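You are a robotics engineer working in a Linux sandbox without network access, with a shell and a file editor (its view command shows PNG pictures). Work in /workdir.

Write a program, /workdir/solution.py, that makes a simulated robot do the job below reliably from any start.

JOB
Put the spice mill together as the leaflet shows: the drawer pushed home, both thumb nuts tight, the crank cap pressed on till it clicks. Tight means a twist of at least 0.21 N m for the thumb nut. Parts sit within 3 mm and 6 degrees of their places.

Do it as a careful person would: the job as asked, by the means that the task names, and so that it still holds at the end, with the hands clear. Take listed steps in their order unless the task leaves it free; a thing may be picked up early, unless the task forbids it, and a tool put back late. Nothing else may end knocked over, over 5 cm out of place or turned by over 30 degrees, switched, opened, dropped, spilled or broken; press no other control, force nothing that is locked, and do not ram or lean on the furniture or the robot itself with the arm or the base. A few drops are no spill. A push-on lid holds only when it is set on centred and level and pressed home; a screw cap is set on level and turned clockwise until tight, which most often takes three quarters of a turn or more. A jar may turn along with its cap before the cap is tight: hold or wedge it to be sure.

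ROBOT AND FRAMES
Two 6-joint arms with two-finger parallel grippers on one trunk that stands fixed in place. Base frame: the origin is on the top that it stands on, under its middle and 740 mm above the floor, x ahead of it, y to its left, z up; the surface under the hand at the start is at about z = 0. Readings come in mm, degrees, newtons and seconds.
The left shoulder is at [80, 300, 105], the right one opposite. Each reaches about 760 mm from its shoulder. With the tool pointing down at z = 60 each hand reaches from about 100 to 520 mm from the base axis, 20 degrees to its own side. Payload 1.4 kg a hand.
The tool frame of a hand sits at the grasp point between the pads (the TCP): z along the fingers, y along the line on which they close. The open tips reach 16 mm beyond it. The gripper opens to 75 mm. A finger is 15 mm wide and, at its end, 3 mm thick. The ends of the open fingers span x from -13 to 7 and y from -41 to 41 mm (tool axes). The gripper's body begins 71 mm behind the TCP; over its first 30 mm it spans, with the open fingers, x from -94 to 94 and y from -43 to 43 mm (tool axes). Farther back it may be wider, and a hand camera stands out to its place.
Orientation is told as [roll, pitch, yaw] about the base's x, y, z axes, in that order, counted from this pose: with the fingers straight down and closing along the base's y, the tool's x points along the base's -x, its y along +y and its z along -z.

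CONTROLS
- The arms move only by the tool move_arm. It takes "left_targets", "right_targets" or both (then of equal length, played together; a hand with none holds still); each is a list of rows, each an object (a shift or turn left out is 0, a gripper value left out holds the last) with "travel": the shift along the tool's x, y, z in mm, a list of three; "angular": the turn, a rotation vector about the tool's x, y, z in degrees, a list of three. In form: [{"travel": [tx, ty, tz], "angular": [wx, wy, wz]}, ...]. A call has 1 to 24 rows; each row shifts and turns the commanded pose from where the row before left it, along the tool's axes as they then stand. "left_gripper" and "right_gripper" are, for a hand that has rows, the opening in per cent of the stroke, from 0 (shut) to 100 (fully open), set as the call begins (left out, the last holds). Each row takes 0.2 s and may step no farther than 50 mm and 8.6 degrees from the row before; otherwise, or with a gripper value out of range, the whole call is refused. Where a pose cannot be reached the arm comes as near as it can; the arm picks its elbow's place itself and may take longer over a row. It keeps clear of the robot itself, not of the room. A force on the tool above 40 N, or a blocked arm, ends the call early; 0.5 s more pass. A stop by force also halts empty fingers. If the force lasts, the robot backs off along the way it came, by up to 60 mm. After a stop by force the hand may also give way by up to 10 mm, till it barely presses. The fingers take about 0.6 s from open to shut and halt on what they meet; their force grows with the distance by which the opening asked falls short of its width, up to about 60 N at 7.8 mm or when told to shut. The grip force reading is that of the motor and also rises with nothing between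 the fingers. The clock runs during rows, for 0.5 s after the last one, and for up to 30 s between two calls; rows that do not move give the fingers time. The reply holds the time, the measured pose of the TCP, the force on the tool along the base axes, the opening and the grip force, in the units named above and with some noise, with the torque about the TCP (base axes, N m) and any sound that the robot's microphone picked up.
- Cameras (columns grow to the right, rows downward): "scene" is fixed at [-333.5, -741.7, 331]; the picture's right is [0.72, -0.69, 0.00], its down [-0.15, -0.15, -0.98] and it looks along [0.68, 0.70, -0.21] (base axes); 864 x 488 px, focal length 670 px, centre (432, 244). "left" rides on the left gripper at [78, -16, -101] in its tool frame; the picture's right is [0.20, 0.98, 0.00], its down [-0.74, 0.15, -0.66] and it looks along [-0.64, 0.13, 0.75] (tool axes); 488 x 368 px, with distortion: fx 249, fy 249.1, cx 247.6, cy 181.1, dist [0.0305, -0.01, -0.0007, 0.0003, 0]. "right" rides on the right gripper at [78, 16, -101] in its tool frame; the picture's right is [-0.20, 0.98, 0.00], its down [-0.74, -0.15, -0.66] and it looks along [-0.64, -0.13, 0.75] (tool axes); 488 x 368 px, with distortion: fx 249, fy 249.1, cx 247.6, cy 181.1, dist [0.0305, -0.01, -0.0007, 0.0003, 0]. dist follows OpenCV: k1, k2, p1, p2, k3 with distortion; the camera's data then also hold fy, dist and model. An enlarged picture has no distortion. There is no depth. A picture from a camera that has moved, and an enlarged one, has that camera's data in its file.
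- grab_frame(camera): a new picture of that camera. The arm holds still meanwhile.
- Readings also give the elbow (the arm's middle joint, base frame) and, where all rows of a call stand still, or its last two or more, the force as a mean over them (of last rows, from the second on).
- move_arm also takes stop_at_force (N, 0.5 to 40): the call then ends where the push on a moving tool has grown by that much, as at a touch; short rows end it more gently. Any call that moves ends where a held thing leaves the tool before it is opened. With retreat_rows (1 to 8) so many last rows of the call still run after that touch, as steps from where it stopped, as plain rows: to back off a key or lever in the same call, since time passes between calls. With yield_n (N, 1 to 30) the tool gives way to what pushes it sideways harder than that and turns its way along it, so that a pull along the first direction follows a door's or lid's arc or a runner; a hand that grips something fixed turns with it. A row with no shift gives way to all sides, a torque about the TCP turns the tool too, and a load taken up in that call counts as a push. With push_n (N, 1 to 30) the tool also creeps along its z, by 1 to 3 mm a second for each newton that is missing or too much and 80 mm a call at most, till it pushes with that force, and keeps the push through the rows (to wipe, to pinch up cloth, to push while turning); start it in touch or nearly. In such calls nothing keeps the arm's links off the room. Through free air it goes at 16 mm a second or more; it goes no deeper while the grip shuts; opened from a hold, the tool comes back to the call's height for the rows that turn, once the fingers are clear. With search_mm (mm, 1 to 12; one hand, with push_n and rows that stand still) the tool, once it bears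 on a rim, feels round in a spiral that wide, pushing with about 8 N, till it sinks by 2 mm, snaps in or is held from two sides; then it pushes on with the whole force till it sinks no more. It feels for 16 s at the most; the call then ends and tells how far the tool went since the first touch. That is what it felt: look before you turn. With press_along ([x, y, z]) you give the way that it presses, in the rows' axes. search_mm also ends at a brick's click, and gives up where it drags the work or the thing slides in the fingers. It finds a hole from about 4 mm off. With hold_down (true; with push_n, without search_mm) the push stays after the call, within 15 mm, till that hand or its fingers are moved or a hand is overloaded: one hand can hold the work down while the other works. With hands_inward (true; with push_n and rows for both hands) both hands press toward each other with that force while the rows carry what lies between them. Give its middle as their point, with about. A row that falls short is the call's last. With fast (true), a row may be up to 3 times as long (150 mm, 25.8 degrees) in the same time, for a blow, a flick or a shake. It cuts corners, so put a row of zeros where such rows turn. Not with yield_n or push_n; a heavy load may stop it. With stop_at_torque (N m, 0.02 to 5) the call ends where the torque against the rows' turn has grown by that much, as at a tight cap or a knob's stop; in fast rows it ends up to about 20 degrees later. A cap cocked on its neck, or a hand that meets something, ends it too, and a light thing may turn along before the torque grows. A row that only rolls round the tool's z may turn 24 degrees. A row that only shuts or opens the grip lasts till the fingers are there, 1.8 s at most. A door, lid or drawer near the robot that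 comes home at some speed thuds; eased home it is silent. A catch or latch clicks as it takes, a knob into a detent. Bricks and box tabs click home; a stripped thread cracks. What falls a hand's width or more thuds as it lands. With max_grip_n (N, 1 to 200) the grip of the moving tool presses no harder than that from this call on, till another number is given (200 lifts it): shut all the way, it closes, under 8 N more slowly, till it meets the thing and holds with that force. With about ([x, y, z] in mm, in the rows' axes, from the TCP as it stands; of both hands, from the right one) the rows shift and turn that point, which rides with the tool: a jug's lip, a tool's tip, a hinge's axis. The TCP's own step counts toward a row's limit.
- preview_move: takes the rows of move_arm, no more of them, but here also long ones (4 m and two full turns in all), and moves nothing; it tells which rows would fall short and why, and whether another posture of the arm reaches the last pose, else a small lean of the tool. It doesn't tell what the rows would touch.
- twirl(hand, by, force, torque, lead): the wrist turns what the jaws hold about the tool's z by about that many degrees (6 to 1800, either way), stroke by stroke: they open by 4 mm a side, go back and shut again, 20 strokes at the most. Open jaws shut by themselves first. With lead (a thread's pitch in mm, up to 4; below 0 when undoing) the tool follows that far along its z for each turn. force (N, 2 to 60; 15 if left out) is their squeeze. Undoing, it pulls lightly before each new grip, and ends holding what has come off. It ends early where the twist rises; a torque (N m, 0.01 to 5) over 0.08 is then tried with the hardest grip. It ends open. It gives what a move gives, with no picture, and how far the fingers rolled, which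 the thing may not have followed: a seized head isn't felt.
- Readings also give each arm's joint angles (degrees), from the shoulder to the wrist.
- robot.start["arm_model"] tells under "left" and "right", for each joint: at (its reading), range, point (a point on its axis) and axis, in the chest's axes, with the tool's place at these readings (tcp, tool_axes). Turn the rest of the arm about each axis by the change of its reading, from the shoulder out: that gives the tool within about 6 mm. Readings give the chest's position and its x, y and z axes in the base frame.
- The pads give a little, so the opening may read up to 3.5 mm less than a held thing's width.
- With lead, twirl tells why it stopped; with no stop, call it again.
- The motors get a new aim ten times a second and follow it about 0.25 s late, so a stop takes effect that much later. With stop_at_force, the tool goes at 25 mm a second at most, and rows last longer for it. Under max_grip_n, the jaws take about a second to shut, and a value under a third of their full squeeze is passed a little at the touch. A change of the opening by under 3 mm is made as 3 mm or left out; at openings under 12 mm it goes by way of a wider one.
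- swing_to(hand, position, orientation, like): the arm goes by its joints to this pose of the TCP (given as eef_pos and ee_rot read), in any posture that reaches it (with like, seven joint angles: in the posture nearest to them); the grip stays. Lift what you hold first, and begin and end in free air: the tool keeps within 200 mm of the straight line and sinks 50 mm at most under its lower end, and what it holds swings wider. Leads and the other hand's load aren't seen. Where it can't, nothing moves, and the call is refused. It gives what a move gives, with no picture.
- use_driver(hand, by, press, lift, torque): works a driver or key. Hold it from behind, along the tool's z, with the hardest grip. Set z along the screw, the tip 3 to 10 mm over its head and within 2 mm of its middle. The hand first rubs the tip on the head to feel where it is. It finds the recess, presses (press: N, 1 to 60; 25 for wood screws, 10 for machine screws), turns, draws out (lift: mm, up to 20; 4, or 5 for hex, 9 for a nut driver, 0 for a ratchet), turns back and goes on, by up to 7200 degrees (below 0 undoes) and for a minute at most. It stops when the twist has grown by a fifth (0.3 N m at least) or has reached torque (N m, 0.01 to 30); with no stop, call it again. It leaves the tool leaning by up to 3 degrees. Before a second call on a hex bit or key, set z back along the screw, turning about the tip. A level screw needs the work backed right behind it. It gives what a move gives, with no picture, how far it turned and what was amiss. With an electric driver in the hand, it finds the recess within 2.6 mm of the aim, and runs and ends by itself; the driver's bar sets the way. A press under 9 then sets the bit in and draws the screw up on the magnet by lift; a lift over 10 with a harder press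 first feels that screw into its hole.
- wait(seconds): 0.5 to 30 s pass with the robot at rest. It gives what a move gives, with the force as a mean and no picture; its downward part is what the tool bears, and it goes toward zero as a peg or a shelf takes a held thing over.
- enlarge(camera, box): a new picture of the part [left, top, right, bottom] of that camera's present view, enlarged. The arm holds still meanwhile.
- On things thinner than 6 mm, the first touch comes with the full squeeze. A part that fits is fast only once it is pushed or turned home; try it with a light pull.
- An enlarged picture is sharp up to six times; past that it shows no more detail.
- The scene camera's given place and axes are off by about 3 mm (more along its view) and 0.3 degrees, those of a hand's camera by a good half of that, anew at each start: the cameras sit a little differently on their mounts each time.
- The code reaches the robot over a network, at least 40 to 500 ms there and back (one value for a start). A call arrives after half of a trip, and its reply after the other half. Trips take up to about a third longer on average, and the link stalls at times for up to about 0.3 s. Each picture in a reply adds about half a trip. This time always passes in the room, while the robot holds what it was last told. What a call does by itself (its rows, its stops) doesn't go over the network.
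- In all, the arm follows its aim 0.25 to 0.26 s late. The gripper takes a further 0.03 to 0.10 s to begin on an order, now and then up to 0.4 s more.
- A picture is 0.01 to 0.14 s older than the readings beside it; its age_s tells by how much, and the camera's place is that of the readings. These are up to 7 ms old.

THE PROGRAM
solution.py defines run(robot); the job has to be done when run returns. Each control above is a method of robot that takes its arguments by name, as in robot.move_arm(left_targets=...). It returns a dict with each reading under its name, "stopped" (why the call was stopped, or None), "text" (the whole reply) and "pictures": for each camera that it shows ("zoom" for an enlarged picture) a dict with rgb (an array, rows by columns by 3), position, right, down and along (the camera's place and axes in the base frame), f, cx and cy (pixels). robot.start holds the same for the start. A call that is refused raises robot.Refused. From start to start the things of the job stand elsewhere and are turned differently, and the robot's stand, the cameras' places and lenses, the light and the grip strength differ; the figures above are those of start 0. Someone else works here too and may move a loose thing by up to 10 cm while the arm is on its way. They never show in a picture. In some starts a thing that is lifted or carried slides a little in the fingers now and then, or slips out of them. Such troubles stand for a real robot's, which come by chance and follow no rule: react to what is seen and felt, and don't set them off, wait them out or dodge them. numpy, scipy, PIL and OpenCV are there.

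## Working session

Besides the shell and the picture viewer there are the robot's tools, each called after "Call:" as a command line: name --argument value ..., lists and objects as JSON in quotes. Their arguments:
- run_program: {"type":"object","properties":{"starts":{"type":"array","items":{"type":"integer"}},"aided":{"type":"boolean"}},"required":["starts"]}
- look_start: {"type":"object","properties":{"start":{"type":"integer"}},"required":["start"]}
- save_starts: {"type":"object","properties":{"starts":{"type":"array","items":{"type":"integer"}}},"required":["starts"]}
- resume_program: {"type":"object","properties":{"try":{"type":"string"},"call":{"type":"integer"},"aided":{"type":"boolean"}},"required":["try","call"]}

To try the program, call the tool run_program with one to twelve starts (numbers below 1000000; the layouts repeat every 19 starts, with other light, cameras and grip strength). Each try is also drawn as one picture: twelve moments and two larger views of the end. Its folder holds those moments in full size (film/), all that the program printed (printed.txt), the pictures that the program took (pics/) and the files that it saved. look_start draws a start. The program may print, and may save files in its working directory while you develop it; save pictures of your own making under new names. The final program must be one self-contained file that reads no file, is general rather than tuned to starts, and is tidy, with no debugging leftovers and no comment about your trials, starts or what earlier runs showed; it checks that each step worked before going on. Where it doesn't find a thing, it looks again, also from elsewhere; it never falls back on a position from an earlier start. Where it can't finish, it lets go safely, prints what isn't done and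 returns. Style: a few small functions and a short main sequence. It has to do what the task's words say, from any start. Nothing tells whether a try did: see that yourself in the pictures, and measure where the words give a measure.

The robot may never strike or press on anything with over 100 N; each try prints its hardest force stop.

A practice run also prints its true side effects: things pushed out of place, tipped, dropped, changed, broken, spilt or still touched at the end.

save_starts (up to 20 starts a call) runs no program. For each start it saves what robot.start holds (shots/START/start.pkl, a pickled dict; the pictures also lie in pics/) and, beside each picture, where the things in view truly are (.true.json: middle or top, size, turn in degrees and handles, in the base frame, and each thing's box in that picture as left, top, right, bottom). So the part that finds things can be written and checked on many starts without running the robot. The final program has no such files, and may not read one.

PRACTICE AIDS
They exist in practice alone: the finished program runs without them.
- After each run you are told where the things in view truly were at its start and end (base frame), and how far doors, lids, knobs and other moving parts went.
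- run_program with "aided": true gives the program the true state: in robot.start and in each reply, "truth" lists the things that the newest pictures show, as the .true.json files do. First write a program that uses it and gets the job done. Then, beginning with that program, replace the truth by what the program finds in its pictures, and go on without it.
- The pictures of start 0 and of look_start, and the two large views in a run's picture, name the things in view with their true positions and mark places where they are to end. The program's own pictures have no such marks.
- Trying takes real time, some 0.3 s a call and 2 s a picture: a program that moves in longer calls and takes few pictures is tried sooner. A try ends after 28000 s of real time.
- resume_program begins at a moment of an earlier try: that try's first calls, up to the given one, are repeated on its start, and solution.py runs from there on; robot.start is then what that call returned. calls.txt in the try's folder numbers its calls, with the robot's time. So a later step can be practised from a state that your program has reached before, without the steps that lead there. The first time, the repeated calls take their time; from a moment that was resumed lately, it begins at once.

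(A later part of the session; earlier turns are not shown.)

```bash
cd /workdir; cat src/10_geometry.py src/20_models.py src/30_vision.py
```

```text
"""Puts the spice mill together with two arms and their hand cameras.

The arms are calibrated on the mill body, the parts are found by fitting their models to picture
edges, and each part is then picked, measured in the hand, lined up, put in place and checked.
Units are mm and degrees; poses are 4 x 4 matrices in the base frame, often stacked in arrays.
"""
from collections import namedtuple
from contextlib import suppress
from copy import copy
from functools import cached_property
from itertools import islice, product

import cv2
import numpy as np
from numpy.lib.stride_tricks import sliding_window_view
from scipy.optimize import least_squares
from scipy.spatial import ConvexHull
from scipy.spatial.transform import Rotation

X, Y, Z = 0, 1, 2
UP = np.array([0.0, 0.0, 1.0])
RANDOM = np.random.default_rng(0)


class Trouble(Exception):
    """An attempt did not work out; the step may be tried again."""


# ---------------------------------------------------------------- geometry

def shift(x=0.0, y=0.0, z=0.0):
    x, y, z = np.broadcast_arrays(x, y, z)
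    pose = np.tile(np.eye(4), x.shape + (1, 1))
    pose[..., :3, 3] = np.stack([x, y, z], -1)
    return pose


def turn(axis, degrees):
    angle = np.radians(degrees)
    pose = np.tile(np.eye(4), np.shape(angle) + (1, 1))
    i, j = (axis + 1) % 3, (axis + 2) % 3
    pose[..., i, i] = pose[..., j, j] = np.cos(angle)
    pose[..., j, i], pose[..., i, j] = np.sin(angle), -np.sin(angle)
    return pose


def twist(motion, centre=(0, 0, 0)):
    """The pose that turns about centre by the rotation vector motion[3:] and shifts by motion[:3]."""
    pose = np.eye(4)
    pose[:3, :3] = Rotation.from_rotvec(motion[3:], degrees=True).as_matrix()
    pose[:3, 3] = np.add(motion[:3], centre) - pose[:3, :3] @ centre
    return pose


def untwist(pose):
    rotation = Rotation.from_matrix(pose[..., :3, :3]).as_rotvec(degrees=True)
    return np.concatenate([pose[..., :3, 3], rotation], -1)


def inverse(pose):
    out = np.array(pose)
    out[..., :3, :3] = np.swapaxes(pose[..., :3, :3], -1, -2)
    out[..., :3, 3:] = -out[..., :3, :3] @ pose[..., :3, 3:]
    return out


def apply(pose, points):
    points = np.asarray(points, float)
    if points.ndim == 1:
        return pose[..., :3, :3] @ points + pose[..., :3, 3]
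    return points @ np.swapaxes(pose[..., :3, :3], -1, -2) + pose[..., None, :3, 3]


def length(vectors):
    return np.linalg.norm(vectors, axis=-1)


def unit(vectors):
    return vectors / (length(vectors)[..., None] + 1e-12)


def angle_between(a, b):
    return np.degrees(np.arccos(np.clip((unit(a) * unit(b)).sum(-1), -1, 1)))


def swing(a, b, centre=(0, 0, 0)):
    """The least turn about centre that takes direction a to direction b."""
    return twist(np.r_[0, 0, 0, unit(np.cross(a, b) + 1e-9) * angle_between(a, b)], centre)


def combine(*stacks):
    """All products of one pose from each stack."""
    poses = np.eye(4)[None]
    for stack in stacks:
        poses = (poses[:, None] @ np.reshape(stack, (-1, 4, 4))[None]).reshape(-1, 4, 4)
    return poses


def box(x0, x1, y0, y1, z0, z1):
    return np.array([(x, y, z) for x in (x0, x1) for y in (y0, y1) for z in (z0, z1)], float)


def lathe(*profile, x=0.0, y=0.0):
    """Corners of a convex turned piece, from pairs of radius and height."""
    angles = np.radians(np.arange(0, 360, 10))
    return np.concatenate([np.c_[x + r * np.cos(angles), y + r * np.sin(angles), np.full(36, z)]
                           for r, z in profile])


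def cylinder(radius, z0, z1, x=0.0, y=0.0):
    return lathe((radius, z0), (radius, z1), x=x, y=y)


class Shape:
    """Convex pieces less convex bores, with points along the edges that a camera may see."""

    def __init__(self, pieces, bores=(), step=1.5):
        self.pieces = list(pieces)
        hulls = [ConvexHull(corners) for corners in [*pieces, *bores]]
        planes = [np.unique(hull.equations.round(6) + 0.0, axis=0) for hull in hulls]
        self.solids, self.bores = planes[:len(pieces)], planes[len(pieces):]
        corners = np.concatenate(self.pieces)
        self.low, self.high = corners.min(0), corners.max(0)
        self.middle, self.size = (self.low + self.high) / 2, length(self.high - self.low)
        rows = np.concatenate([self.edge_rows(hull, i >= len(pieces), step) for i, hull in enumerate(hulls)])
        rows = rows[abs(self.distance(rows[:, :3])) < 0.05]
        self.points, self.tangents, self.face_a, self.face_b = np.split(rows[:, :12], 4, axis=1)
        self.in_bore, self.sharp = rows[:, 12] > 0, (self.face_a * self.face_b).sum(1) < 0.85

    @staticmethod
    def edge_rows(hull, is_bore, step):
        rows, normals = [], hull.equations[:, :3]
        for i, neighbours in enumerate(hull.neighbors):
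            for corner, j in enumerate(neighbours):
                if i < j and normals[i] @ normals[j] < (0.85 if is_bore else 0.99999):
                    a, b = hull.points[np.delete(hull.simplices[i], corner)]
                    count = max(1, round(length(b - a) / step))
                    rest = np.r_[unit(b - a), normals[i], normals[j], is_bore]
                    along = (np.arange(count)[:, None] + 0.5) / count
                    rows.append(np.c_[a + (b - a) * along, np.tile(rest, (count, 1))])
        return np.concatenate(rows)

    def distance(self, points):
        def outside(planes):
            return (points @ planes[:, :3].T + planes[:, 3]).max(1)
        distance = np.min([outside(planes) for planes in self.solids], 0)
        for planes in self.bores:
            distance = np.maximum(distance, -outside(planes))
        return distance

    def hides(self, eye, points, grow=-0.12):
        """Which of the points the shape hides from the eye."""
        def span(planes, grow):
            rate = (points - eye) @ planes[:, :3].T + 1e-12
            meet = -(planes[:, :3] @ eye + planes[:, 3] - grow) / rate
            return np.where(rate < 0, meet, 0).max(1).clip(0), np.where(rate > 0, meet, 1).min(1).clip(None, 1)
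        gaps = [span(planes, -grow) for planes in self.bores]
        hidden = np.zeros(len(points), bool)
        for planes in self.solids:
            enter, leave = span(planes, grow)
            for gap_start, gap_end in gaps + gaps:
                enter = np.where((gap_start <= enter) & (gap_end > enter), gap_end, enter)
            hidden |= enter < leave
        return hidden

    def outline(self, eye, most=700):
        """Indices of the edge points that show as lines from the eye."""
        front_a, front_b = (((eye - self.points) * face).sum(1) > 0 for face in (self.face_a, self.face_b))
        index = np.flatnonzero(self.in_bore | (front_a != front_b) | (self.sharp & front_a))
        index = index[np.linspace(0, len(index) - 1, min(most, len(index))).astype(int)]
        return index[~self.hides(eye, self.points[index])]

    @cached_property
    def core(self):
        """Points spread through the inside."""
        points = RANDOM.uniform(self.low, self.high, (4000, 3))
        return points[self.distance(points) < -1][:60]

    def cloud(self, spacing):
        """Points spread over the edges, for collision tests."""
        return self.points[np.unique((self.points / spacing).round(), axis=0, return_index=True)[1]]


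class Body:
    """A shape at a pose."""

    def __init__(self, shape, pose):
        self.shape, self.pose = shape, pose

    @property
    def middle(self):
        return apply(self.pose, self.shape.middle)

    def distance(self, points, within=60.0):
        """Distance of the points from the body, exact only when it is less than within."""
        local = apply(inverse(self.pose), points)
        distance = np.maximum(self.shape.low - local, local - self.shape.high).max(-1)
        near = distance < within
        if near.any():
            distance[near] = self.shape.distance(local[near])
        return distance

    def hides(self, eye, points, grow=-0.12):
        back = inverse(self.pose)
        rays = unit(points - eye)
        near = length(np.cross(self.middle - eye, rays)) < self.shape.size / 2 + abs(grow)
        if near.any():
            near[near] = self.shape.hides(apply(back, eye), apply(back, points[near]), grow)
        return near


# ---------------------------------------------------------------- models

ROD_Y, ROD_TOP, SHAFT_TOP, DECK, BOARD_TOP = 48.0, 175.0, 199.0, 72.0, 12.0
RODS = (ROD_Y, -ROD_Y)


def drum(radius, z0, z1, bevel=0.5):
    return lathe((radius - bevel, z0), (radius, z0 + bevel), (radius, z1 - bevel), (radius - bevel, z1))


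def mouth(radius, z, depth):
    """The chamfer of a bore that goes on from height z in the direction of depth."""
    return lathe((radius + abs(depth), z), (radius, z + depth))


def tube(radius, bore, height):
    return Shape([drum(radius, 0, height)], [cylinder(bore, 0, height), mouth(bore, 0, 1), mouth(bore, height, -1)])


MILL = Shape(
    [box(-54.9, 54.9, -65.9, 65.9, 62.2, DECK), box(-94.4, 60.9, -71.4, 71.4, 3.2, 11.3),
     box(-51.4, 51.4, 30.5, 61.7, 11.3, 62.2), box(-51.4, 51.4, -61.7, -30.5, 11.3, 62.2),
     box(-50.75, -36.6, -35.2, 35.2, 71, DECK + 0.04), *(cylinder(2.75, DECK, ROD_TOP - 0.3, y=y) for y in RODS)],
    [cylinder(7.05, 62.2, DECK), *(cylinder(2.6, 62.2, DECK, x=x) for x in (15.5, -15.5))], step=2)
DRAWER = Shape(
    [box(0, 86.5, -28.2, 28.2, 0, 35.5), box(-5.6, 0, -35.7, 35.7, 0, 45.6),
     *(apply(shift(z=25.8) @ turn(Y, -90), piece)
       for piece in (cylinder(4.7, 5.6, 19), lathe((4.7, 18.2), (8.7, 21.8), (8.7, 35), (7.8, 36))))],
    [box(4.2, 83.3, -24.2, 24.2, 3, 35.5)], step=2)
BUSH = Shape([drum(6.5, 0, 9), drum(12, 8, 17)], [cylinder(4.3, 0, 17), mouth(4.3, 17, -1.2)], step=1)
SHAFT = Shape([lathe((2.7, 0), (4, 1.7), (4, 14)), lathe((16, 14), (6.6, 36)), cylinder(4, 36, 115.5),
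               cylinder(3.4, 115.5, 122), lathe((2.45, 122), (2.45, 130.7), (1.5, 132))], step=1)
SQUARE = Shape([cylinder(4, 105, 115.5), box(-2.85, 2.85, -2.85, 2.85, 115.5, 122)], step=0.4)
BURR = Shape([drum(29, 0, 32), drum(29, 32, 38), box(-11, 11, -60, 60, 0, 8)],
             [cylinder(19.9, 0, 38), cylinder(26, 32, 38), *(cylinder(3.75, 0, 8, y=y) for y in RODS)])
HOPPER = Shape([drum(25.3, 0, 48)], [cylinder(22.1, 0, 48)])
PILLAR, SPACER, RING = tube(8, 3.5, 72), tube(9, 4.5, 14), tube(17, 4.5, 9)
BRIDGE = Shape([box(-11, 11, -60, 60, 0, 8)], [cylinder(4.5, 0, 8), *(cylinder(3.5, 0, 8, y=y) for y in RODS)])
NUT = Shape([drum(8, 0, 5), drum(14, 4, 14)], [cylinder(3.3, 0, 14), mouth(3.3, 0, 1), mouth(3.3, 14, -1)], step=1)
CRANK = Shape([box(-11, 11, -11, 11, 0, 8), box(-7, 7, -77, -10, 0, 8), cylinder(5, 8, 16, y=-69.3),
               lathe((5, 14.5), (11.7, 26), (11.7, 34.6), (10.7, 37.8), (3.8, 42), y=-69.3)],
              [box(-3.3, 3.3, -3.3, 3.3, 0, 8)])
CAP = Shape([lathe((9.5, 0), (10, 0.5), (10, 13), (5, 17))], [cylinder(2.9, 0, 9), mouth(2.9, 0, 1)], step=1)

BOARD = box(-145, 145, -120, 120, 2, BOARD_TOP)
BURR_BOARD = Shape([BOARD, cylinder(11.6, BOARD_TOP, 20.3, -90, -70), cylinder(9, BOARD_TOP, 28, 90, -70)], step=4)
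PARTS_BOARD = Shape([BOARD, *(box(x - 20, x + 20, y - 3.8, y + 3.8, BOARD_TOP, 20)
                              for x, y in ((-100, 60), (-100, 0), (35, 55), (35, -5))),
                     *(cylinder(2.75, BOARD_TOP, 40, 100, y) for y in (-20, -80))], step=4)
UNSEEN = Shape([box(110, 600, -750, 750, 0, 150)], step=99)
BACKDROP = Shape([np.array([(x + 0.5 * z, y, z) for x in (140, 400) for y in (-600, 600) for z in (0, 330)])], step=99)
STAND = Shape([cylinder(58, 0, 120), np.r_[cylinder(32, 90, 100), cylinder(32, 540, 550, x=-160)],
               *(box(12, 108, y - 112, y + 112, 0, 22) for y in (300, -300))], step=99)

FINGER_Z, FINGER_BACK, FINGER_THICK = (-80, -50, -33, -10, 16), (-98, -98, -60, -30, -6), (25, 25, 18, 7, 2.2)
FINGER_RIBS = [box(x, 6, 0, thick, z, z) for z, x, thick in zip(FINGER_Z, FINGER_BACK, FINGER_THICK)]
FINGERS = [Shape([np.concatenate(ribs) * (1, side, 1) for ribs in (FINGER_RIBS[:4], FINGER_RIBS[3:])], step=99)
           for side in (1, -1)]
PALM = Shape([box(-98, 7, -43, 43, -90, -57)], step=99)
LIMBS = [Shape(pieces, step=99) for pieces in (
    [box(-70, 50, -50, 50, -105, 50)], [box(-45, 45, -45, 45, -264, 45)],
    [np.r_[box(-92, -12, -40, 40, -250, -215), box(-42, 42, -42, 42, 0, 42)]], [box(-110, 42, -42, 42, -74, 42)],
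    [cylinder(38, -205, -90, x=-44), box(-108, 0, -24, 24, -124, -90), box(0, 108, -38, 38, -132, -84)])]


# ---------------------------------------------------------------- pictures

MARGIN = 100


def with_margin(maps):
    return np.pad(np.float32(maps), ((0, 0), (MARGIN, MARGIN), (MARGIN, MARGIN)))


def camera_pose(picture):
    left, _, right = np.linalg.svd(np.c_[picture["right"], picture["down"], picture["along"]])
    pose = shift(*picture["position"])
    pose[:3, :3] = left @ right
    return pose


class View:
    """A picture without distortion, the pose of its camera, and the hand that blocks part of it."""

    def __init__(self, picture, pose, blockers=()):
        self.pose, self.blockers, self.rgb = pose, list(blockers), picture["rgb"]
        self.focal = np.array([picture["f"], picture.get("fy", picture["f"])])
        self.centre = np.array([picture["cx"], picture["cy"]]) - 0.5
        self.size = np.array(self.rgb.shape[1::-1])
        if "dist" in picture:
            matrix = np.c_[np.diag(self.focal), self.centre].tolist() + [[0, 0, 1]]
            self.rgb = cv2.undistort(self.rgb, np.array(matrix, float), np.array(picture["dist"], float))
        tone = np.log(cv2.GaussianBlur(self.rgb.astype(np.float32), (0, 0), 0.9) + 25)
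        self.slopes = [cv2.Scharr(tone, -1, *order) / 32 for order in ((1, 0), (0, 1))]

    @property
    def eye(self):
        return self.pose[:3, 3]

    def project(self, points):
        local = (points - self.eye) @ self.pose[:3, :3]
        return local[..., :2] / local[..., 2:].clip(1) * self.focal + self.centre

    def rays(self, pixels):
        flat = (pixels - self.centre) / self.focal
        return np.concatenate([flat, np.ones_like(flat[..., :1])], -1) @ self.pose[:3, :3].T

    def pixels(self, size, point):
        """How many pixels a size in mm covers at the point."""
        return int(size * self.focal[0] / length(point - self.eye))

    def holds(self, pixels, border=3):
        return ((pixels > border) & (pixels < self.size - 1 - border)).all(-1)

    def sees(self, points, others=()):
        """Which points lie in the picture and are hidden neither by the hand nor by the others."""
        seen = self.holds(self.project(points))
        for body, grow in [(body, 0.8) for body in self.blockers] + [(body, -0.12) for body in others]:
            if seen.any():
                seen[seen] = ~body.hides(self.eye, points[seen], grow)
        return seen

    def edges(self, shape, pose, others=(), most=700):
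        """Indices of the shape's edge points that this view shows."""
        index = shape.outline(apply(inverse(pose), self.eye), most)
        return index[self.sees(apply(pose, shape.points[index]), others)]

    def lines(self, shape, pose, index):
        """Pixels of these edge points and the directions across their edges."""
        points = apply(pose, shape.points[index])
        pixels = self.project(points)
        along = unit(self.project(points + 0.1 * shape.tangents[index] @ pose[:3, :3].T) - pixels)
        return pixels, along[:, ::-1] * (-1, 1)

    @cached_property
    def edge_maps(self):
        """How clear an edge is at each pixel, for eight directions across it."""
        angles = np.arange(8, dtype=np.float32) * np.pi / 8
        return with_margin([cv2.GaussianBlur(saturate(contrast(*self.slopes, np.cos(a), np.sin(a))), (0, 0), 1) for a in angles])

    def match(self, pixels, across, reach):
        """How well edges through these pixels match the picture, for all shifts up to reach."""
        return sweep(self.edge_maps, (np.arctan2(across[:, 1], across[:, 0]) * 8 / np.pi).round().astype(int) % 8, pixels, reach)

    def best_turn(self, scores, pixel):
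        """The turn about the eye that moves the pixel by the shift with the best score."""
        offset = np.array(divmod(scores.argmax(), len(scores)))[::-1] - len(scores) // 2
        return swing(self.rays(pixel), self.rays(pixel + offset), self.eye)

    def snap(self, pixels, across, reach):
        """The nearest clear edge for each pixel, with a weight."""
        steps = np.arange(-int(2 * reach + 2), int(2 * reach + 2) + 1)
        spots = np.float32(pixels[:, None] + steps[:, None] * across[:, None])
        slopes = (cv2.remap(slope, spots, None, cv2.INTER_LINEAR) for slope in self.slopes)
        profile = contrast(*slopes, *np.float32(across.T[:, :, None, None]))
        before, here, after = profile[:, :-2], profile[:, 1:-1], profile[:, 2:]
        strength = saturate(here) * ((here > before) & (here >= after) & (here > 0.008))
        best = np.arange(len(pixels)), (strength * np.exp(-0.5 * (steps[1:-1] / reach) ** 2)).argmax(1)
        bend = np.minimum(before[best] - 2 * here[best] + after[best], -1e-9)
        offset = steps[1:-1][best[1]] + np.clip(0.5 * (before[best] - after[best]) / bend, -1, 1)
        return pixels + offset[:, None] * across, strength[best]


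def contrast(gx, gy, nx, ny):
    """How much the colour, with slopes gx and gy, changes in the direction n and not at right angles to it."""
    return length(gx * nx + gy * ny) - 0.7 * length(gy * nx - gx * ny)


def saturate(change):
    return change.clip(0) / (change.clip(0) + 0.03)


class Fit:
    """Moves bodies, as one, till their edges lie on those in the views.

    It gives the motion, a score from 0 to 1 and the information matrix of the motion about centre.
    spread is the expected shift and turn, and doubt is how far from the model edges are sought, in mm.
    """

    def __init__(self, views, bodies, centre, spread, doubt, others=()):
        prior = np.diag(1 / np.repeat(spread, 6 // len(spread)) ** 2.0)
        found, self.score, self.information = np.zeros(6), 0.0, prior
        widest = doubt * max(view.focal[0] / length(view.eye - centre) for view in views)
        for reach in [*np.geomspace(max(widest, 2), 1, 7), 1]:
            moved = [Body(body.shape, twist(found, centre) @ body.pose) for body in bodies]
            rows = [self.measure(view, body, [b for b in [*moved, *others] if b is not body], centre, reach)
                    for view in views for body in moved]
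            rows = np.concatenate(rows)
            if len(rows) < 12:
                break
            slope, miss, strength = rows[:, :6], rows[:, 6], rows[:, 7]
            for _ in range(4):
                weight = strength / (1 + (miss / (0.6 * reach)) ** 2) ** 2 / 4
                self.information = slope.T @ (slope * weight[:, None]) + prior
                step = -np.linalg.solve(self.information, slope.T @ (weight * miss) + prior @ found)
                found, miss = found + step, miss + slope @ step
            self.score = np.mean(strength * np.exp(-0.5 * miss ** 2))
        self.motion = twist(found, centre)

    @staticmethod
    def measure(view, body, others, centre, reach):
        index = view.edges(body.shape, body.pose, others)
        if not len(index):
            return np.zeros((0, 8))
        points = apply(body.pose, body.shape.points[index])
        pixels, across = view.lines(body.shape, body.pose, index)
        targets, strength = view.snap(pixels, across, reach)
        slope = np.stack([((view.project(points + d) - pixels) * across).sum(1) for d in np.eye(3) / 100], 1) * 100
        return np.c_[slope, np.radians(np.cross(points - centre, slope)), ((pixels - targets) * across).sum(1), strength]


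def sweep(maps, layers, pixels, reach):
    """The mean of the maps, which have a margin, at these layers and pixels, for all shifts up to reach."""
    size, step = (2 * reach + 1,) * 2, 1 + (reach > 24)
    windows = sliding_window_view(maps, size, (1, 2))[..., ::step, ::step]
    column, row = (pixels.round().astype(int) + MARGIN - reach).clip(0, np.array(windows.shape[2:0:-1]) - 1).T
    return cv2.resize(windows[layers, row, column].mean(0), size)


def slide(view, bodies, reach, others=()):
    """The best score, and its turn about the eye, when the bodies' edges are slid over the picture."""
    lines = [view.lines(body.shape, body.pose, view.edges(
        body.shape, body.pose, [b for b in [*bodies, *others] if b is not body], 400)) for body in bodies]
    pixels, across = (np.concatenate(column) for column in zip(*lines))
    if len(pixels) < 12:
        return 0.0, np.eye(4)
    scores = view.match(pixels, across, min(reach, MARGIN))
    return scores.max(), view.best_turn(cv2.GaussianBlur(scores, (0, 0), 0.3 + reach / 15), pixels.mean(0))
```

```bash
cd /workdir; cat src/40_arm.py src/45_parts.py
```

```text
# ---------------------------------------------------------------- arms

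DOWN = turn(Y, 180)
UPPER_ARM, FOREARM, ELBOW_BEND, WRIST = 264.0, 252.24, 13.76, 74.0
FLANGE_TO_TCP = shift(44.0, 0, 166.1)
LIMITS = np.array([(-140, 140), (-52, 116), (30, 173), (-87, 87), (-87, 87), (-117, 117)], float)
REST = np.array([0.0, -38, 102, 58, 0, 0])
FRICTION = np.array([0.33, 0.6, 0.3, 0.45, 0.35, 0.4])
STIFFNESS = np.array([1.4, 1.4, 1.4, 0.175, 0.175, 0.175])
STROKE = 75.0


def frames(joints):
    """Frames of shoulder, elbow, wrist, flange and tool, from the foot of the arm."""
    q = np.moveaxis(joints, -1, 0)
    shoulder = turn(Z, q[0]) @ shift(20, 0, 105)
    elbow = shoulder @ turn(Y, q[1]) @ shift(z=UPPER_ARM)
    wrist = elbow @ turn(Y, q[2] - ELBOW_BEND) @ shift(z=FOREARM)
    flange = wrist @ turn(Y, q[3] + ELBOW_BEND) @ shift(z=WRIST)
    return shoulder, elbow, wrist, flange, flange @ turn(X, -q[4]) @ turn(Z, -q[5]) @ FLANGE_TO_TCP


def joints_for(tool):
    """The joint angles for a tool pose given from the foot of the arm; nan where there are none."""
    x, y, z = np.moveaxis((tool @ inverse(FLANGE_TO_TCP))[..., :3, 3], -1, 0)
    heading = np.degrees(np.arctan2(y, x))
    axes = turn(Z, -heading) @ tool
    pitch = np.arctan2(axes[..., 0, 2], axes[..., 2, 2]) % (2 * np.pi)
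    out, up = np.hypot(x, y) - 20 - WRIST * np.sin(pitch), z - 105 - WRIST * np.cos(pitch)
    cosine = (out ** 2 + up ** 2 - UPPER_ARM ** 2 - FOREARM ** 2) / (2 * UPPER_ARM * FOREARM)
    bend = np.arccos(np.where(abs(cosine) < 1, cosine, np.nan))
    lean = np.arctan2(out, up) - np.arctan2(FOREARM * np.sin(bend), UPPER_ARM + FOREARM * cosine)
    rest = np.stack([lean, bend, pitch - lean - bend, np.arcsin(axes[..., 1, 2].clip(-1, 1)),
                     -np.arctan2(axes[..., 1, 0], axes[..., 1, 1])], -1)
    return np.concatenate([heading[..., None], np.degrees(rest) + (0, ELBOW_BEND, -ELBOW_BEND, 0, 0)], -1)


def leeway(joints):
    """Degrees to the nearest joint limit; negative out of reach."""
    return np.nan_to_num(np.minimum(joints - LIMITS[:, 0], LIMITS[:, 1] - joints).min(-1), nan=-99)


def sag(joints):
    """How far the links bend beyond the motors under their weight."""
    q = np.radians(np.moveaxis(joints, -1, 0))
    pitch = q[1] + q[2] + q[3]
    hand = 1.44 * np.sin(pitch)
    forearm = hand + 4.85 * np.sin(q[1] + q[2] - np.radians(ELBOW_BEND))
    sideways = np.sin(q[4]) * np.cos(pitch)
    return np.stack([0 * hand, 0.04 * (forearm + 8.2 * np.sin(q[1])), 0.07 * forearm, 0.2 * hand,
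                     0.2 * sideways + 0.12 * np.tanh(10 * sideways), 0 * hand], -1)


def strain(joints, point, force):
    """How far the aims of the motors must lead for a force (N) at this point of the tool frame."""
    joints = np.asarray(joints)[..., None, :]
    rates = apply(frames(joints + np.eye(6) / 10)[-1], point) - apply(frames(joints)[-1], point)
    return np.degrees(rates @ force) / 100 / STIFFNESS


def tool_steps(path):
    """The tool's shift and turn, in its own axes, from each row of joint angles to the next."""
    poses = frames(np.array(path))[-1]
    return untwist(inverse(poses[:-1]) @ poses[1:])


def strides(path):
    return length(tool_steps(path).reshape(-1, 2, 3))


class Arm:
    """One arm: its readings, its calibration, its hand camera and its plain moves."""

    ERROR_SIZES = np.r_[10, 10, 4, 1, 1, 0.1, [2.0] * 6, [1.2] * 3, [0.15] * 3]

    def __init__(self, robot, name):
        self.robot, self.name = robot, name
        side = 1 if name == "left" else -1
        self.foot, self.rest = shift(60, 300 * side, 0), REST + (25 * side, 0, 0, 0, 0, 0)
        self.errors, self.sightings = np.zeros(18), []
        self.leads, self.adrift = np.array([FRICTION, -FRICTION]), False
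        self.load, self.in_hand, self.holding_gap = None, np.eye(4), 0.0
        self.note(robot.start)
        self.aim = self.goal = self.motors
        self.lens = robot.start["pictures"][name]
        self.mount = self.given_mount = inverse(self.foot @ frames(self.motors)[-1]) @ camera_pose(self.lens)

    def note(self, reply):
        pose = shift(*reply[self.name + "_eef_pos"])
        pose[:3, :3] = Rotation.from_euler("xyz", reply[self.name + "_ee_rot"], degrees=True).as_matrix()
        self.motors = joints_for(inverse(self.foot) @ pose @ DOWN)
        self.gap, self.reply = reply[self.name + "_finger_gap"], reply
        if self.load:
            self.load.pose = self.tool @ self.in_hand

    def call(self, control, **arguments):
        try:
            return getattr(self.robot, control)(**arguments)
        except self.robot.Refused as refusal:
            raise Trouble(f"{control} was refused: {refusal}") from refusal

    @property
    def has_lost_load(self):
        return self.load and (self.gap < self.holding_gap - 4 or "left the tool" in self.reply["text"])

    @property
    def joints(self):
        """The motor angles less the play of the first joint."""
        return self.motors - (0.15 * np.tanh(10 * (self.aim[0] - self.motors[0])), 0, 0, 0, 0, 0)

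    def links(self, joints, errors=None):
        errors = self.errors if errors is None else errors
        foot = self.foot @ twist(errors[:6])
        return [foot @ frame for frame in frames(joints + errors[6:12] + sag(joints))]

    @property
    def tool(self):
        return self.links(self.joints)[-1]

    def solve(self, tool):
        joints = joints_for(inverse(self.foot @ twist(self.errors[:6])) @ tool) - self.errors[6:12]
        return joints - sag(joints)

    def learn(self):
        """Fits the errors of the arm and of its camera's mount to the measured camera poses."""
        joints, cameras = (np.array(column) for column in zip(*self.sightings))

        def misses(errors):
            expected = self.links(joints, errors)[-1] @ self.given_mount @ twist(errors[12:])
            miss = untwist(inverse(expected) @ cameras) / (0.6, 0.6, 0.6, 0.12, 0.12, 0.12)
            return np.r_[miss.ravel(), errors / self.ERROR_SIZES]
        self.errors = least_squares(misses, self.errors, loss="soft_l1", f_scale=2, max_nfev=30).x
        self.mount = self.given_mount @ twist(self.errors[12:])

    def bodies(self, joints, gap=None):
        """The limbs, the palm and the fingers as bodies."""
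        *links, tool = self.links(joints)
        fingers = tool @ shift(y=np.array([0.5, -0.5]) * (gap or self.gap))
        return [Body(*piece) for piece in zip([*LIMBS, PALM, *FINGERS], [*links, tool, tool, *fingers])]

    def picture(self, target=None, radius=0.0):
        """A view from the hand camera: the whole picture, or the part round a target, enlarged."""
        camera = self.tool @ self.mount
        if target is None:
            picture = self.call("grab_frame", camera=self.name)["pictures"][self.name]
        else:
            lens = self.lens
            size, (x, y, depth) = np.array(lens["rgb"].shape[1::-1]), apply(inverse(camera), target)
            half = size / 2 * np.clip(2 * lens["f"] * radius / max(depth, 1) / size[1], 1 / 6, 0.95)
            middle = np.clip(np.array([x, y]) / max(depth, 1) * lens["f"] + (lens["cx"], lens["cy"]), half, size - half)
            corners = [int(value) for value in np.r_[middle - half, middle + half]]
            picture = self.call("enlarge", camera=self.name, box=corners)["pictures"]["zoom"]
        return View(picture, camera, self.bodies(self.joints)[-3:])

    def send(self, aims, opening=None):
        """Commands the joint angles, one row each, after setting the opening (mm)."""
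        aims = np.array([self.aim, *aims])
        counts = (strides(aims) / (48, 8.3)).max(1).astype(int) + 1
        aims = np.concatenate([np.linspace(a, b, count + 1)[1:] for a, b, count in zip(aims, aims[1:], counts)])
        rows = [{"travel": step[:3].tolist(), "angular": step[3:].tolist()} for step in tool_steps([self.aim, *aims])]
        for first in range(0, len(rows), 24):
            orders = {self.name + "_targets": rows[first:first + 24]}
            if opening is not None and first == 0:
                orders[self.name + "_gripper"] = float(np.clip(100 * opening / STROKE, 0, 100))
            reply = self.call("move_arm", **orders)
            self.aim = np.array(aims[:first + 24][-1])
            self.note(reply)
            if reply["stopped"] or "out of reach" in reply["text"]:
                self.aim, self.goal, self.adrift = self.motors, self.motors, True
                raise Trouble(f"the {self.name} arm stopped: {reply['stopped'] or 'out of reach'}")
            if self.has_lost_load:
                raise Trouble(f"the {self.load.name} has slipped out of the fingers")

    def play(self, path, opening=None, push=(0, 0, 0), free=False):
        """Follows the joint angles of the path, with aims that allow for friction, the load and a push (N).

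        A move through free air also teaches the arm how far each joint has to be led either way.
        """
        path = np.array(path)
        rising = 0.5 + 0.5 * np.tanh(np.diff([self.joints, *path], axis=0) / 0.1)
        shares = np.stack([rising, 1 - rising], 1)
        aims = path + (shares * self.leads).sum(1)
        if self.load:
            aims += strain(path, apply(self.in_hand, self.load.shape.middle), self.load.weight * UP + push)
        self.goal = path[-1]
        self.send([*np.linspace(self.aim, aims[0], int(abs(aims[0] - self.aim).max() / 3) + 3)[1:-1], *aims], opening)
        if free:
            self.leads = (self.leads + 0.35 * shares[-1] * (self.goal - self.joints).clip(-1, 1)).clip(-1.5, 1.5)

    def glide(self, *waypoints, pace=1.0):
        """Goes through the waypoints on straight lines in joint space."""
        path = [self.goal]
        for goal in waypoints:
            rows = 40 * (strides(np.linspace(path[-1], goal, 41)) / (33, 6)).max() / pace
            path += list(np.linspace(path[-1], goal, int(rows) + 2)[1:])
        self.play(path[1:], free=not self.adrift)
        if abs(self.goal - self.joints).max() > 3.5 and not self.adrift:
            self.play(path[::-1])
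            raise Trouble(f"the {self.name} arm has met something on its way")
        if self.adrift:
            self.reset_aim()

    def line(self, *tools, step=10.0, **options):
        """Goes through the poses on straight lines."""
        poses = [self.tool]
        for tool in tools:
            start, way = poses[-1], untwist(inverse(poses[-1]) @ tool)
            rows = int(max(length(way[:3]), 3 * length(way[3:])) / step) + 1
            poses += [start @ twist(way * (k + 1) / rows) for k in range(rows)]
        path = self.solve(np.array(poses[1:]))
        if leeway(path).min() < -1:
            raise Trouble(f"the {self.name} arm cannot reach that far")
        self.play(path, **options)

    def reach(self, tool, tolerance=1.0, tries=3):
        """Goes straight to the pose through free air, and nudges till it is there."""
        for _ in range(tries):
            self.line(tool, free=True)
            if length(untwist(inverse(tool) @ self.tool) * (1, 1, 1, 0.5, 0.5, 0.5)) < tolerance:
                return

    def reset_aim(self):
        """Commands the aim outright: after a stop it is known only roughly."""
        pose = self.foot @ frames(self.aim)[-1] @ DOWN
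        angles = Rotation.from_matrix(pose[:3, :3]).as_euler("xyz", degrees=True)
        self.note(self.call("swing_to", hand=self.name, position=pose[:3, 3].tolist(), orientation=angles.tolist()))
        self.adrift = False

    def grip(self, opening):
        self.send([self.aim] * 2, opening)


# ---------------------------------------------------------------- parts

def pinches(width, z0, z1, place=np.eye(4), merit=0.0):
    """Tool poses that pinch a strip from z0 to z1 of the place's axis, with their widths and merits."""
    pitches = np.arange(0, 181, 6)
    if z1 - z0 > 16:
        heights, spots = np.linspace(z0 + 5, z1 - 6, int((z1 - z0) / 12) + 1)[:, None] + 0 * pitches, shift(3, 0, -5)
    else:
        heights = (z0 + z1) / 2 + np.outer((0, 2, 3.5, 5), 2 * np.cos(np.radians(pitches)).clip(-0.5, 0.5))
        spots = shift([-1.5, 2.5], 0, [-11.5, -6])
    tools = combine(shift(z=heights) @ turn(Y, -pitches), DOWN, turn(Z, [0, 180]), spots)
    x, _, z = np.moveaxis(apply(inverse(tools), np.arange(z0, z1, 0.5)[:, None] * UP), -1, 0)
    touch = 0.5 * ((x < 4.5) & (x > np.interp(z, FINGER_Z, FINGER_BACK) + 2) & (abs(z) < 14.5)).sum(1)
    tools, touch = place @ tools[touch >= 3], touch[touch >= 3]
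    side_view = 1 - abs(tools[:, 2, :3] @ (0.61, 0, -0.79))
    return tools, np.full(len(tools), float(width)), merit + 3 * np.log(touch.clip(0, 14)) + 2 * side_view


REVERSIBLE = ("hopper", "pillar", "bridge", "spacer", "ring")


def attitudes(shape, folds, reversible):
    """Turns that stand for all the ways in which a part with this symmetry may lie."""
    if folds < 3:
        leans = [twist((0, 0, 0, 16 * np.cos(a), 16 * np.sin(a), 0)) for a in np.radians(np.arange(0, 360, 60))]
        return combine([np.eye(4), *leans], turn(Z, np.arange(0, 360 / folds, 7.5)))
    count = int(max(0.05 * shape.size ** 2, 120))
    tilts = np.degrees(np.arccos(np.linspace(1, -1, count)))
    return (turn(Z, 137.5 * np.arange(count)) @ turn(Y, tilts))[tilts < (97 if reversible else 115 if shape is SHAFT else 181)]


class Part(Body):
    """A part of the mill: how it may be held, and where and how it goes on.

    seat is its place in the mill's frame, and it comes there from the direction way. At each of the
    gates, so many mm before its seat, it meets a guide. It may be let go at any of the stops, and
    then settles by the motion slump. On the table it lies still at any of the tilts in rests.
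    """

    def __init__(self, name, shape, weight, folds, strips, seat, gates, stops=(0,), way=UP, slump=np.eye(4), rests=(0,)):
        super().__init__(shape, None)
        self.name, self.weight, self.seat, self.way = name, weight, shift(*seat), np.array(way)
        self.gates, self.stops, self.slump, self.rests = gates, np.array(stops), slump, rests
        self.spins = turn(Z, np.arange(folds) * 360 / folds)
        self.mark = shape.middle + 45 * self.way * (1, 1, 0)  # a point that stays in view when it is on
        self.placed, self.mishaps, self.haunt = False, 0, None
        self.attitudes = attitudes(shape, folds, name in REVERSIBLE)
        self.grasps, self.widths, self.merits = (np.concatenate(column) for column in zip(*strips))


def parts_list():
    """The parts in the leaflet's order."""
    knob, across = shift(z=25.8) @ turn(Y, -90), turn(Z, 90)
    return [
        Part("drawer", DRAWER, 0.7, 1, [*(pinches(56.4, 8, 35.5, shift(16) @ turn(Z, yaw)) for yaw in (0, 180)),
                                   *(pinches(9.8, 20, 35.5, shift(-0.7, y) @ turn(Z, yaw), -2)
                                     for y, yaw in ((-17, 90), (17, 270))),
                                   *(pinches(17.4, 22, 35, knob @ turn(Z, yaw)) for yaw in (150, 180, 210))],
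             (-52, 0, 13), [(87, "mill")], stops=(0, 12, 24, 36, 48), way=(-1, 0, 0)),
        Part("bush", BUSH, 0.35, 24, [pinches(24, 8, 17)], (0, 0, 64), [(8, "mill")], rests=(0, 90)),
        Part("shaft", SHAFT, 1.1, 24, [pinches(8, 40, 90), pinches(6.5, 117, 131, merit=-9)], (0, 0, 67), [(14, "bush")], rests=(96.6,)),
        Part("burr", BURR, 3.5, 2, [pinches(58, 8, 38, turn(Z, yaw)) for yaw in range(0, 180, 15)],
             (0, 0, 72), [(127, None), (103, "mill")], stops=(0, 12, 24)),
        Part("hopper", HOPPER, 1.3, 24, [pinches(50.6, 8, 48)], (0, 0, 104), [(95, None), (6, "burr")]),
        *(Part("pillar", PILLAR, 0.15, 24, [pinches(16, 10, 66)], (0, y, 80.3), [(95, "mill")], (0, 12)) for y in RODS),
        Part("bridge", BRIDGE, 1.4, 2, [pinches(22, 0, 8, shift(y=y) @ across, -abs(y) / 20) for y in (-26, -13, 0, 13)],
             (0, 0, 152.4), [(47, "shaft"), (37, None), (30, None), (23, "mill")]),
        *(Part("nut", NUT, 0.4, 24, [pinches(28, 4, 14)], (0, y, 160.4), [(15, "mill")], (6,), rests=(0, 90)) for y in RODS),
        Part("spacer", SPACER, 0.05, 24, [pinches(18, 0, 14)], (0, 0, 160.4), [(39, "shaft"), (29, None), (22, None)]),
        Part("ring", RING, 0.1, 24, [pinches(34, 0, 9)], (0, 0, 174.4), [(25, "shaft"), (15, None), (8, None)]),
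        Part("crank", CRANK, 0.8, 1,
             [*(pinches(width, 0, 8, shift(y=y) @ turn(Z, yaw), y / 20) for width, y in ((22, 0), (14, -32)) for yaw in (90, 270)),
              *(pinches(23.4, 26, 35, shift(y=-69.3) @ turn(Z, yaw), -11) for yaw in range(0, 360, 20))],
             (0, 0, 183.4), [(16, "shaft"), (6, None)], slump=twist((0, 0, 0, 11, 0, 0), (0, -13, 0))),
        Part("cap", CAP, 0.05, 24, [pinches(20, 0, 13)], (0, 0, 191.4), [(8, "crank")], (4,), rests=(0, 90))]
```

```bash
cd /workdir; cat src/50_cell.py src/60_calibrate.py
```

```text
# ---------------------------------------------------------------- keeping clear

def finger_spheres():
    rows = []
    for z in (14.9, 11, 7, 2, -4, -11, -20, -30, -42):
        radius, back = max(1.5, 0.62 * np.interp(z, FINGER_Z, FINGER_THICK)), np.interp(z, FINGER_Z, FINGER_BACK)
        count = int((6 - back) / max(3.5, 1.6 * radius)) + 1
        rows += [(x, radius, z, radius) for x in np.linspace(6 - 0.7 * radius, back + 0.9 * radius, count)]
    return np.array(rows)


FINGER_SPHERES = finger_spheres()
HAND_SPHERES = np.array([
    *FINGER_SPHERES, *(FINGER_SPHERES * (1, -1, 1, 1)),
    *((x, y, -63.5, 6.5) for x in np.linspace(-91, 2, 9) for y in np.linspace(-39, 39, 8)),
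    *((x, y, -82, 19) for x in np.linspace(-80, -9, 4) for y in (-28, 0, 28)),
    *((-44, 0, z, 37) for z in (-105, -130, -155, -180)), (-85, 0, -100, 24)])
JAW_SIDES = np.r_[np.repeat((0.5, -0.5), len(FINGER_SPHERES)), np.zeros(len(HAND_SPHERES) - 2 * len(FINGER_SPHERES))]


def hand_spheres(arm, gaps, cargo):
    """Centres in the tool frame, for each gap, and radii that cover the hand, its camera and its cargo."""
    camera = apply(arm.mount, (0, 0, -10))
    centres = HAND_SPHERES[:, :3] + np.multiply.outer(np.outer(gaps, JAW_SIDES), (0, 1, 0))
    rest = np.r_[np.linspace((-16, 0, -121), camera, 8), cargo]
    return (np.concatenate([centres, np.broadcast_to(rest, (len(gaps), *rest.shape))], 1),
            np.r_[HAND_SPHERES[:, 3], [11] * 7, 23, np.full(len(cargo), 4.0)])


def link_spheres(links):
    """Centres and radii that cover base, upper arm, forearm and wrist."""
    shoulder, elbow, wrist, flange, _ = links
    spots = [(shoulder, (-20, 0, -60), 50), (shoulder, (0, 0, 0), 50),
             *((elbow, (0, 0, z), 40) for z in (-220, -176, -132, -88, -44)), (elbow, (0, 0, 0), 50),
             *((wrist, (x, 0, z), 38) for x, z in ((-52, -215), (-44, -175), (-33, -130), (-22, -85), (-11, -42))),
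             (wrist, (0, 0, 0), 45), (flange, (-66, 0, 0), 46)]
    return np.stack([apply(frame, spot) for frame, spot, _ in spots], -2), np.array([r for *_, r in spots], float)


def clearance(arm, joints, gaps, bodies, cargo=np.zeros((0, 3)), enough=12.0):
    """The room, up to enough mm, that the arm has at each row of joints; negative on a collision."""
    room = np.full(len(joints), -99.0)
    within = leeway(joints) >= 0
    if not within.any():
        return room
    links = arm.links(joints[within])
    centres, radii = hand_spheres(arm, np.broadcast_to(gaps, len(joints))[within], cargo)
    hand, (limbs, limb_radii) = apply(links[-1], centres), link_spheres(links)
    coarse = (radii > 15) | (np.arange(len(radii)) % 9 == 0)
    least = (length(hand[:, coarse, None] - limbs[:, None, :10]) - radii[coarse, None] - limb_radii[:10]).min((1, 2)) - 9
    points, radii = np.concatenate([hand, limbs[:, 4:]], 1), np.r_[radii, limb_radii[4:] + 5]
    least = np.minimum(least, (points[..., 2] - radii).min(1))
    for body in bodies:
        near = (least > -3) & (body.distance(links[-1][:, :3, 3], 0) < 450)
        if near.any():
            least[near] = np.minimum(least[near], (body.distance(points[near], radii + enough) - radii).min(1))
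    room[within] = least.clip(None, enough)
    return room


class Cell:
    """Both arms and all that is known to stand round them."""

    def __init__(self, robot):
        self.arms = [Arm(robot, name) for name in ("left", "right")]
        self.mill, self.backdrop, self.unseen = Body(MILL, None), Body(BACKDROP, None), Body(UNSEEN, np.eye(4))
        self.boards = [Body(BURR_BOARD, None), Body(PARTS_BOARD, None)]
        self.parts = parts_list()

    def other(self, arm):
        return self.arms[arm is self.arms[0]]

    def part(self, name):
        return next(part for part in self.parts if part.name == name)

    def holder(self, part):
        return next((arm for arm in self.arms if arm.load is part), None)

    def occluders(self, *without):
        return [body for body in (self.mill, *self.boards, *self.parts) if body.pose is not None and body not in without]

    def things(self, *without):
        keep_out = [body for body in (self.backdrop, self.unseen, Body(STAND, np.eye(4))) if body.pose is not None]
        return self.occluders(*without) + keep_out

    def around(self, arm, *without):
        """All that this arm may run into."""
        other = self.other(arm)
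        return self.things(arm.load, *without) + other.bodies(other.joints)

    def when_alone(self, arm, *without):
        """All that this arm may run into once the other one is parked."""
        other = self.other(arm)
        return self.things(*without) + other.bodies(other.rest)[:2]

    @property
    def built(self):
        return [self.mill, *(part for part in self.parts if part.placed)]

    def ground(self, points):
        """The height of the table, of a board or of the rests on it under each point."""
        height = np.zeros(len(points))
        for board in (board for board in self.boards if board.pose is not None):
            local = apply(inverse(board.pose), points)[:, :2]
            for low, high in ((piece.min(0), piece.max(0)) for piece in board.shape.pieces if len(piece) == 8):
                height = np.maximum(height, high[Z] * ((local > low[:2] + 2) & (local < high[:2] - 2)).all(1))
        return height

    def move_mill(self, motion):
        for body in self.built:
            body.pose = motion @ body.pose

    def route(self, arm, goal):
        """Waypoints from the arm's aim to the goal that keep clear of everything."""
        bodies = self.around(arm)
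        cargo = apply(arm.in_hand, arm.load.shape.cloud(6)) if arm.load else np.zeros((0, 3))

        def room(joints):
            return clearance(arm, joints, arm.gap, bodies, cargo)

        def is_clear(*waypoints):
            path = np.concatenate([np.linspace(a, b, int(abs(b - a).max() / 2) + 2)
                                   for a, b in zip(waypoints, waypoints[1:])])
            tools = frames(path)[-1][:, :3, 3]
            needed = (ends[:, None] - 1 + length(tools - tools[[0, -1], None]) / 7).min(0).clip(None, 11)
            return all((room(path[k::4]) >= needed[k::4]).all() for k in range(min(4, len(path))))

        start = arm.goal.clip(*LIMITS.T)
        ends = room(np.array([start, goal])).clip(None, 5)
        if is_clear(start, goal):
            return [goal]
        tucked = [np.r_[end[0], REST[1:4], end[4:]] for end in (start, goal)]
        mix = RANDOM.random((300, 1))
        vias = start * mix + goal * (1 - mix) + RANDOM.normal(size=(300, 6)) * 14 - (0, 14, 6, 0, 0, 0)
        vias = vias[room(vias) > 11]
        vias = vias[np.argsort(abs(vias - start).max(1) + abs(vias - goal).max(1))]
        raised = [end - (0, 12, 4, 4, 0, 0) for end in (start, goal)]
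        for waypoints in [*([via] for via in vias[:30:2]), raised, tucked, [raised[0], *tucked, raised[1]],
                          *([raised[0], via, raised[1]] for via in vias[:40]), *([via] for via in vias[30:])]:
            if is_clear(start, *waypoints, goal):
                return [*waypoints, goal]
        raise Trouble(f"the {arm.name} arm finds no clear way")

    def travel(self, arm, goal):
        arm.glide(*self.route(arm, goal), pace=0.8 if arm.load else 1.0)

    def park(self, arm):
        if abs(arm.rest - arm.goal).max() > 1:
            self.travel(arm, arm.rest)

    def viewpoints(self, arm, target, distances, count=16000):
        """Joint angles and camera places that have the target in the free part of the picture, and their faults.

        It counts as a fault if the target lies far aside in the picture or is farther off than the distances.
        """
        spread = RANDOM.uniform(-1, 1, (7, count))
        tools = turn(Z, 180 * spread[0]) @ turn(Y, 80 * abs(spread[1])) @ DOWN @ turn(Z, 180 * spread[2])
        sight = unit(np.c_[0.6 * spread[3] * abs(spread[3]), -0.38 + 0.1 * spread[4], np.ones(count)])
        spots = apply(arm.mount, sight * np.interp(spread[5], (-1, 0.5, 1), (*distances, 1.5 * distances[1]))[:, None])
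        tools[:, :3, 3] = target - (tools[:, :3, :3] @ spots[..., None])[..., 0]
        joints, faults = arm.solve(tools), 2 * (abs(sight[:, X]) - 0.2).clip(0) + 2 * (spread[5] - 0.5).clip(0)
        within = leeway(joints) > 3
        return joints[within], (tools[within] @ arm.mount)[:, :3, 3], faults[within]

    def look_from(self, arm, target, distances, merit, spare=10.0, keep_off=(), subject=None):
        """Takes the arm to the clear viewpoint that has the most merit(directions to the eye)."""
        joints, eyes, faults = self.viewpoints(arm, target, distances)
        order = np.argsort(abs(joints - arm.goal).max(1) / 250 + faults - merit(unit(eyes - target)))
        bodies = self.around(arm)
        for batch in np.array_split(order, len(order) // 40 + 1):
            for i in batch[clearance(arm, joints[batch], arm.gap, [*bodies, *keep_off], enough=spare + 1) > spare]:
                if not any(body.hides(eyes[i], target[None], 3.0)[0] and body.distance(target[None])[0] > 3
                           for body in bodies + arm.bodies(joints[i])[:3] if body is not subject):
                    try:
                        route = self.route(arm, joints[i])
                    except Trouble:
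                        continue
                    return arm.glide(*route)
        raise Trouble(f"the {arm.name} arm finds no place to look from")

    def overlook(self, target, merit):
        """Takes the nearer arm to where it sees the target from afar, and gives that arm."""
        arm = self.arms[int(target[Y] < 0)]
        self.park(self.other(arm))
        self.look_from(arm, target, (310, 420), merit, spare=20)
        return arm


# ---------------------------------------------------------------- calibration

def rise(arm):
    """Lifts the hand straight up, tilting it as far as the wrist needs, and shuts the fingers."""
    path = [arm.solve(shift(z=h) @ twist((0, 0, 0, *(-0.3 * h * frames(arm.aim)[0][:3, 1])), arm.tool[:3, 3]) @ arm.tool)
            for h in np.linspace(25, 125, 5)]
    arm.play(path)
    arm.reset_aim()
    arm.grip(0)


def level_grid(height, low, high, step):
    """Points on a level plane, as an array of rows along x and columns along y."""
    x, y = np.meshgrid(*(np.arange(a, b, step) for a, b in zip(low, high)), indexing="ij")
    return np.dstack([x, y, np.full(x.shape, height)])


def set_level(view, pose, height):
    """The level pose on the table whose face at this height lies on the same line of sight as that of pose."""
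    ray = apply(pose, height * UP) - view.eye
    x, y, _ = view.eye + ray * (height - view.eye[Z]) / ray[Z]
    return shift(x, y) @ turn(Z, np.degrees(np.arctan2(pose[1, 0], pose[0, 0])))


def sight_mill(cell, view, pose, reach):
    """Fits the mill, as far as it is built, in one view from a rough pose. Gives the score and the fitted pose."""
    def bodies(pose):
        return [Body(MILL, pose), *(Body(part.shape, pose @ inverse(cell.mill.pose) @ part.pose) for part in cell.built[1:])]
    rolls = [twist(np.r_[0, 0, 0, roll * unit(apply(pose, MILL.middle) - view.eye)], view.eye) for roll in (0, -2.5, 2.5, -5, 5)]
    starts = [(*slide(view, bodies(roll @ pose), reach), roll) for roll in rolls[:1 if reach < 20 else 5]]
    _, slid, roll = max(starts, key=lambda start: start[0])
    pose = slid @ roll @ pose
    fit = Fit([view], bodies(pose), apply(pose, MILL.middle), (15, 4), 5)
    return fit.score, fit.motion @ pose


def mill_guesses(view):
    """Poses of the mill body under the largest green patches of the view."""
    points = level_grid(DECK, (150, -450), (560, 450), 4)
    colours = cv2.remap(view.rgb, np.float32(view.project(points)), None, cv2.INTER_LINEAR)
    red, green, blue = np.moveaxis(colours + 4.0, -1, 0)
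    share = cv2.blur(((green > 1.17 * red) & (green > 0.85 * blue) & (blue > 0.9 * red)) * 1.0, (35, 31))
    for _ in range(3):
        best = np.unravel_index(share.argmax(), share.shape)
        if share[best] < 0.3:
            return
        plateau = (share > 0.93 * share[best]) & (length(points - points[best]) < 90)
        share[length(points - points[best]) < 90] = 0
        yield shift(*points[plateau].mean(0)[:2] - MILL.middle[:2])


def find_mill(cell):
    """Looks along the table for the mill body, and again at it if it is partly hidden. Gives its pose."""
    spots = [(370, 0), (370, -170), (370, 170), (320, -80), (320, 80), (420, -20), (370, -280), (370, 280)]
    for _ in range(len(spots)):
        view = cell.overlook(np.array([*spots.pop(0), DECK]), lambda way: way[:, Z]).picture()
        fits = (sight_mill(cell, view, guess @ turn(Z, yaw), 24) for guess in mill_guesses(view) for yaw in (0, -15, 15, -30, 30))
        pose = next((pose for score, pose in fits if score > 0.43), None)
        if pose is not None and view.sees(apply(pose, MILL.points)).mean() > 0.8:
            return set_level(view, pose, DECK)
        if pose is not None:
            spots.insert(0, pose[:2, 3] - (20, 0))
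    raise Trouble("the mill body is not to be seen")


def calibrate(cell, arm, wanted=8):
    """Learns the arm's errors from views of the mill body out of many directions."""
    middle, ways = apply(cell.mill.pose, (-10, 0, 80)), []

    def novelty(way):
        return np.min([angle_between(way, old) / 40 for old in ways] + [1 + way[:, 2]], 0)

    for _ in range(2 * wanted):
        known = len(arm.sightings) > 1
        cell.look_from(arm, middle, (230, 330) if known else (290, 380), novelty, spare=12 if known else 25)
        view = arm.picture(middle, 105 if known else 135)
        ways.append(unit(view.eye - middle))
        score, pose = sight_mill(cell, view, cell.mill.pose, 14 if known else 44)
        if score > 0.45:
            arm.sightings.append((arm.joints, cell.mill.pose @ inverse(pose) @ view.pose))
            arm.learn()
        if len(arm.sightings) == wanted:
            return
    raise Trouble(f"the {arm.name} arm could not be calibrated")


def square_up(cell):
    """Moves the mill's pose, and all that is measured from it, till the arms' feet are where they belong."""
    for _ in range(3):
        left, right = (arm.foot[:3, 3] + arm.errors[:3] for arm in cell.arms)
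        x, y, _ = (left + right) / 2
        motion = shift(60) @ turn(Z, np.degrees(np.arctan2(*(left - right)[:2]))) @ shift(-x, -y)
        cell.mill.pose = cell.backdrop.pose = motion @ cell.mill.pose
        for arm in cell.arms:
            arm.sightings = [(joints, motion @ camera) for joints, camera in arm.sightings]
            arm.learn()


def prepare(cell):
    for arm in cell.arms:
        rise(arm)
    cell.mill.pose = cell.backdrop.pose = find_mill(cell)
    for arm in cell.arms:
        cell.park(cell.other(arm))
        calibrate(cell, arm)
    square_up(cell)
```

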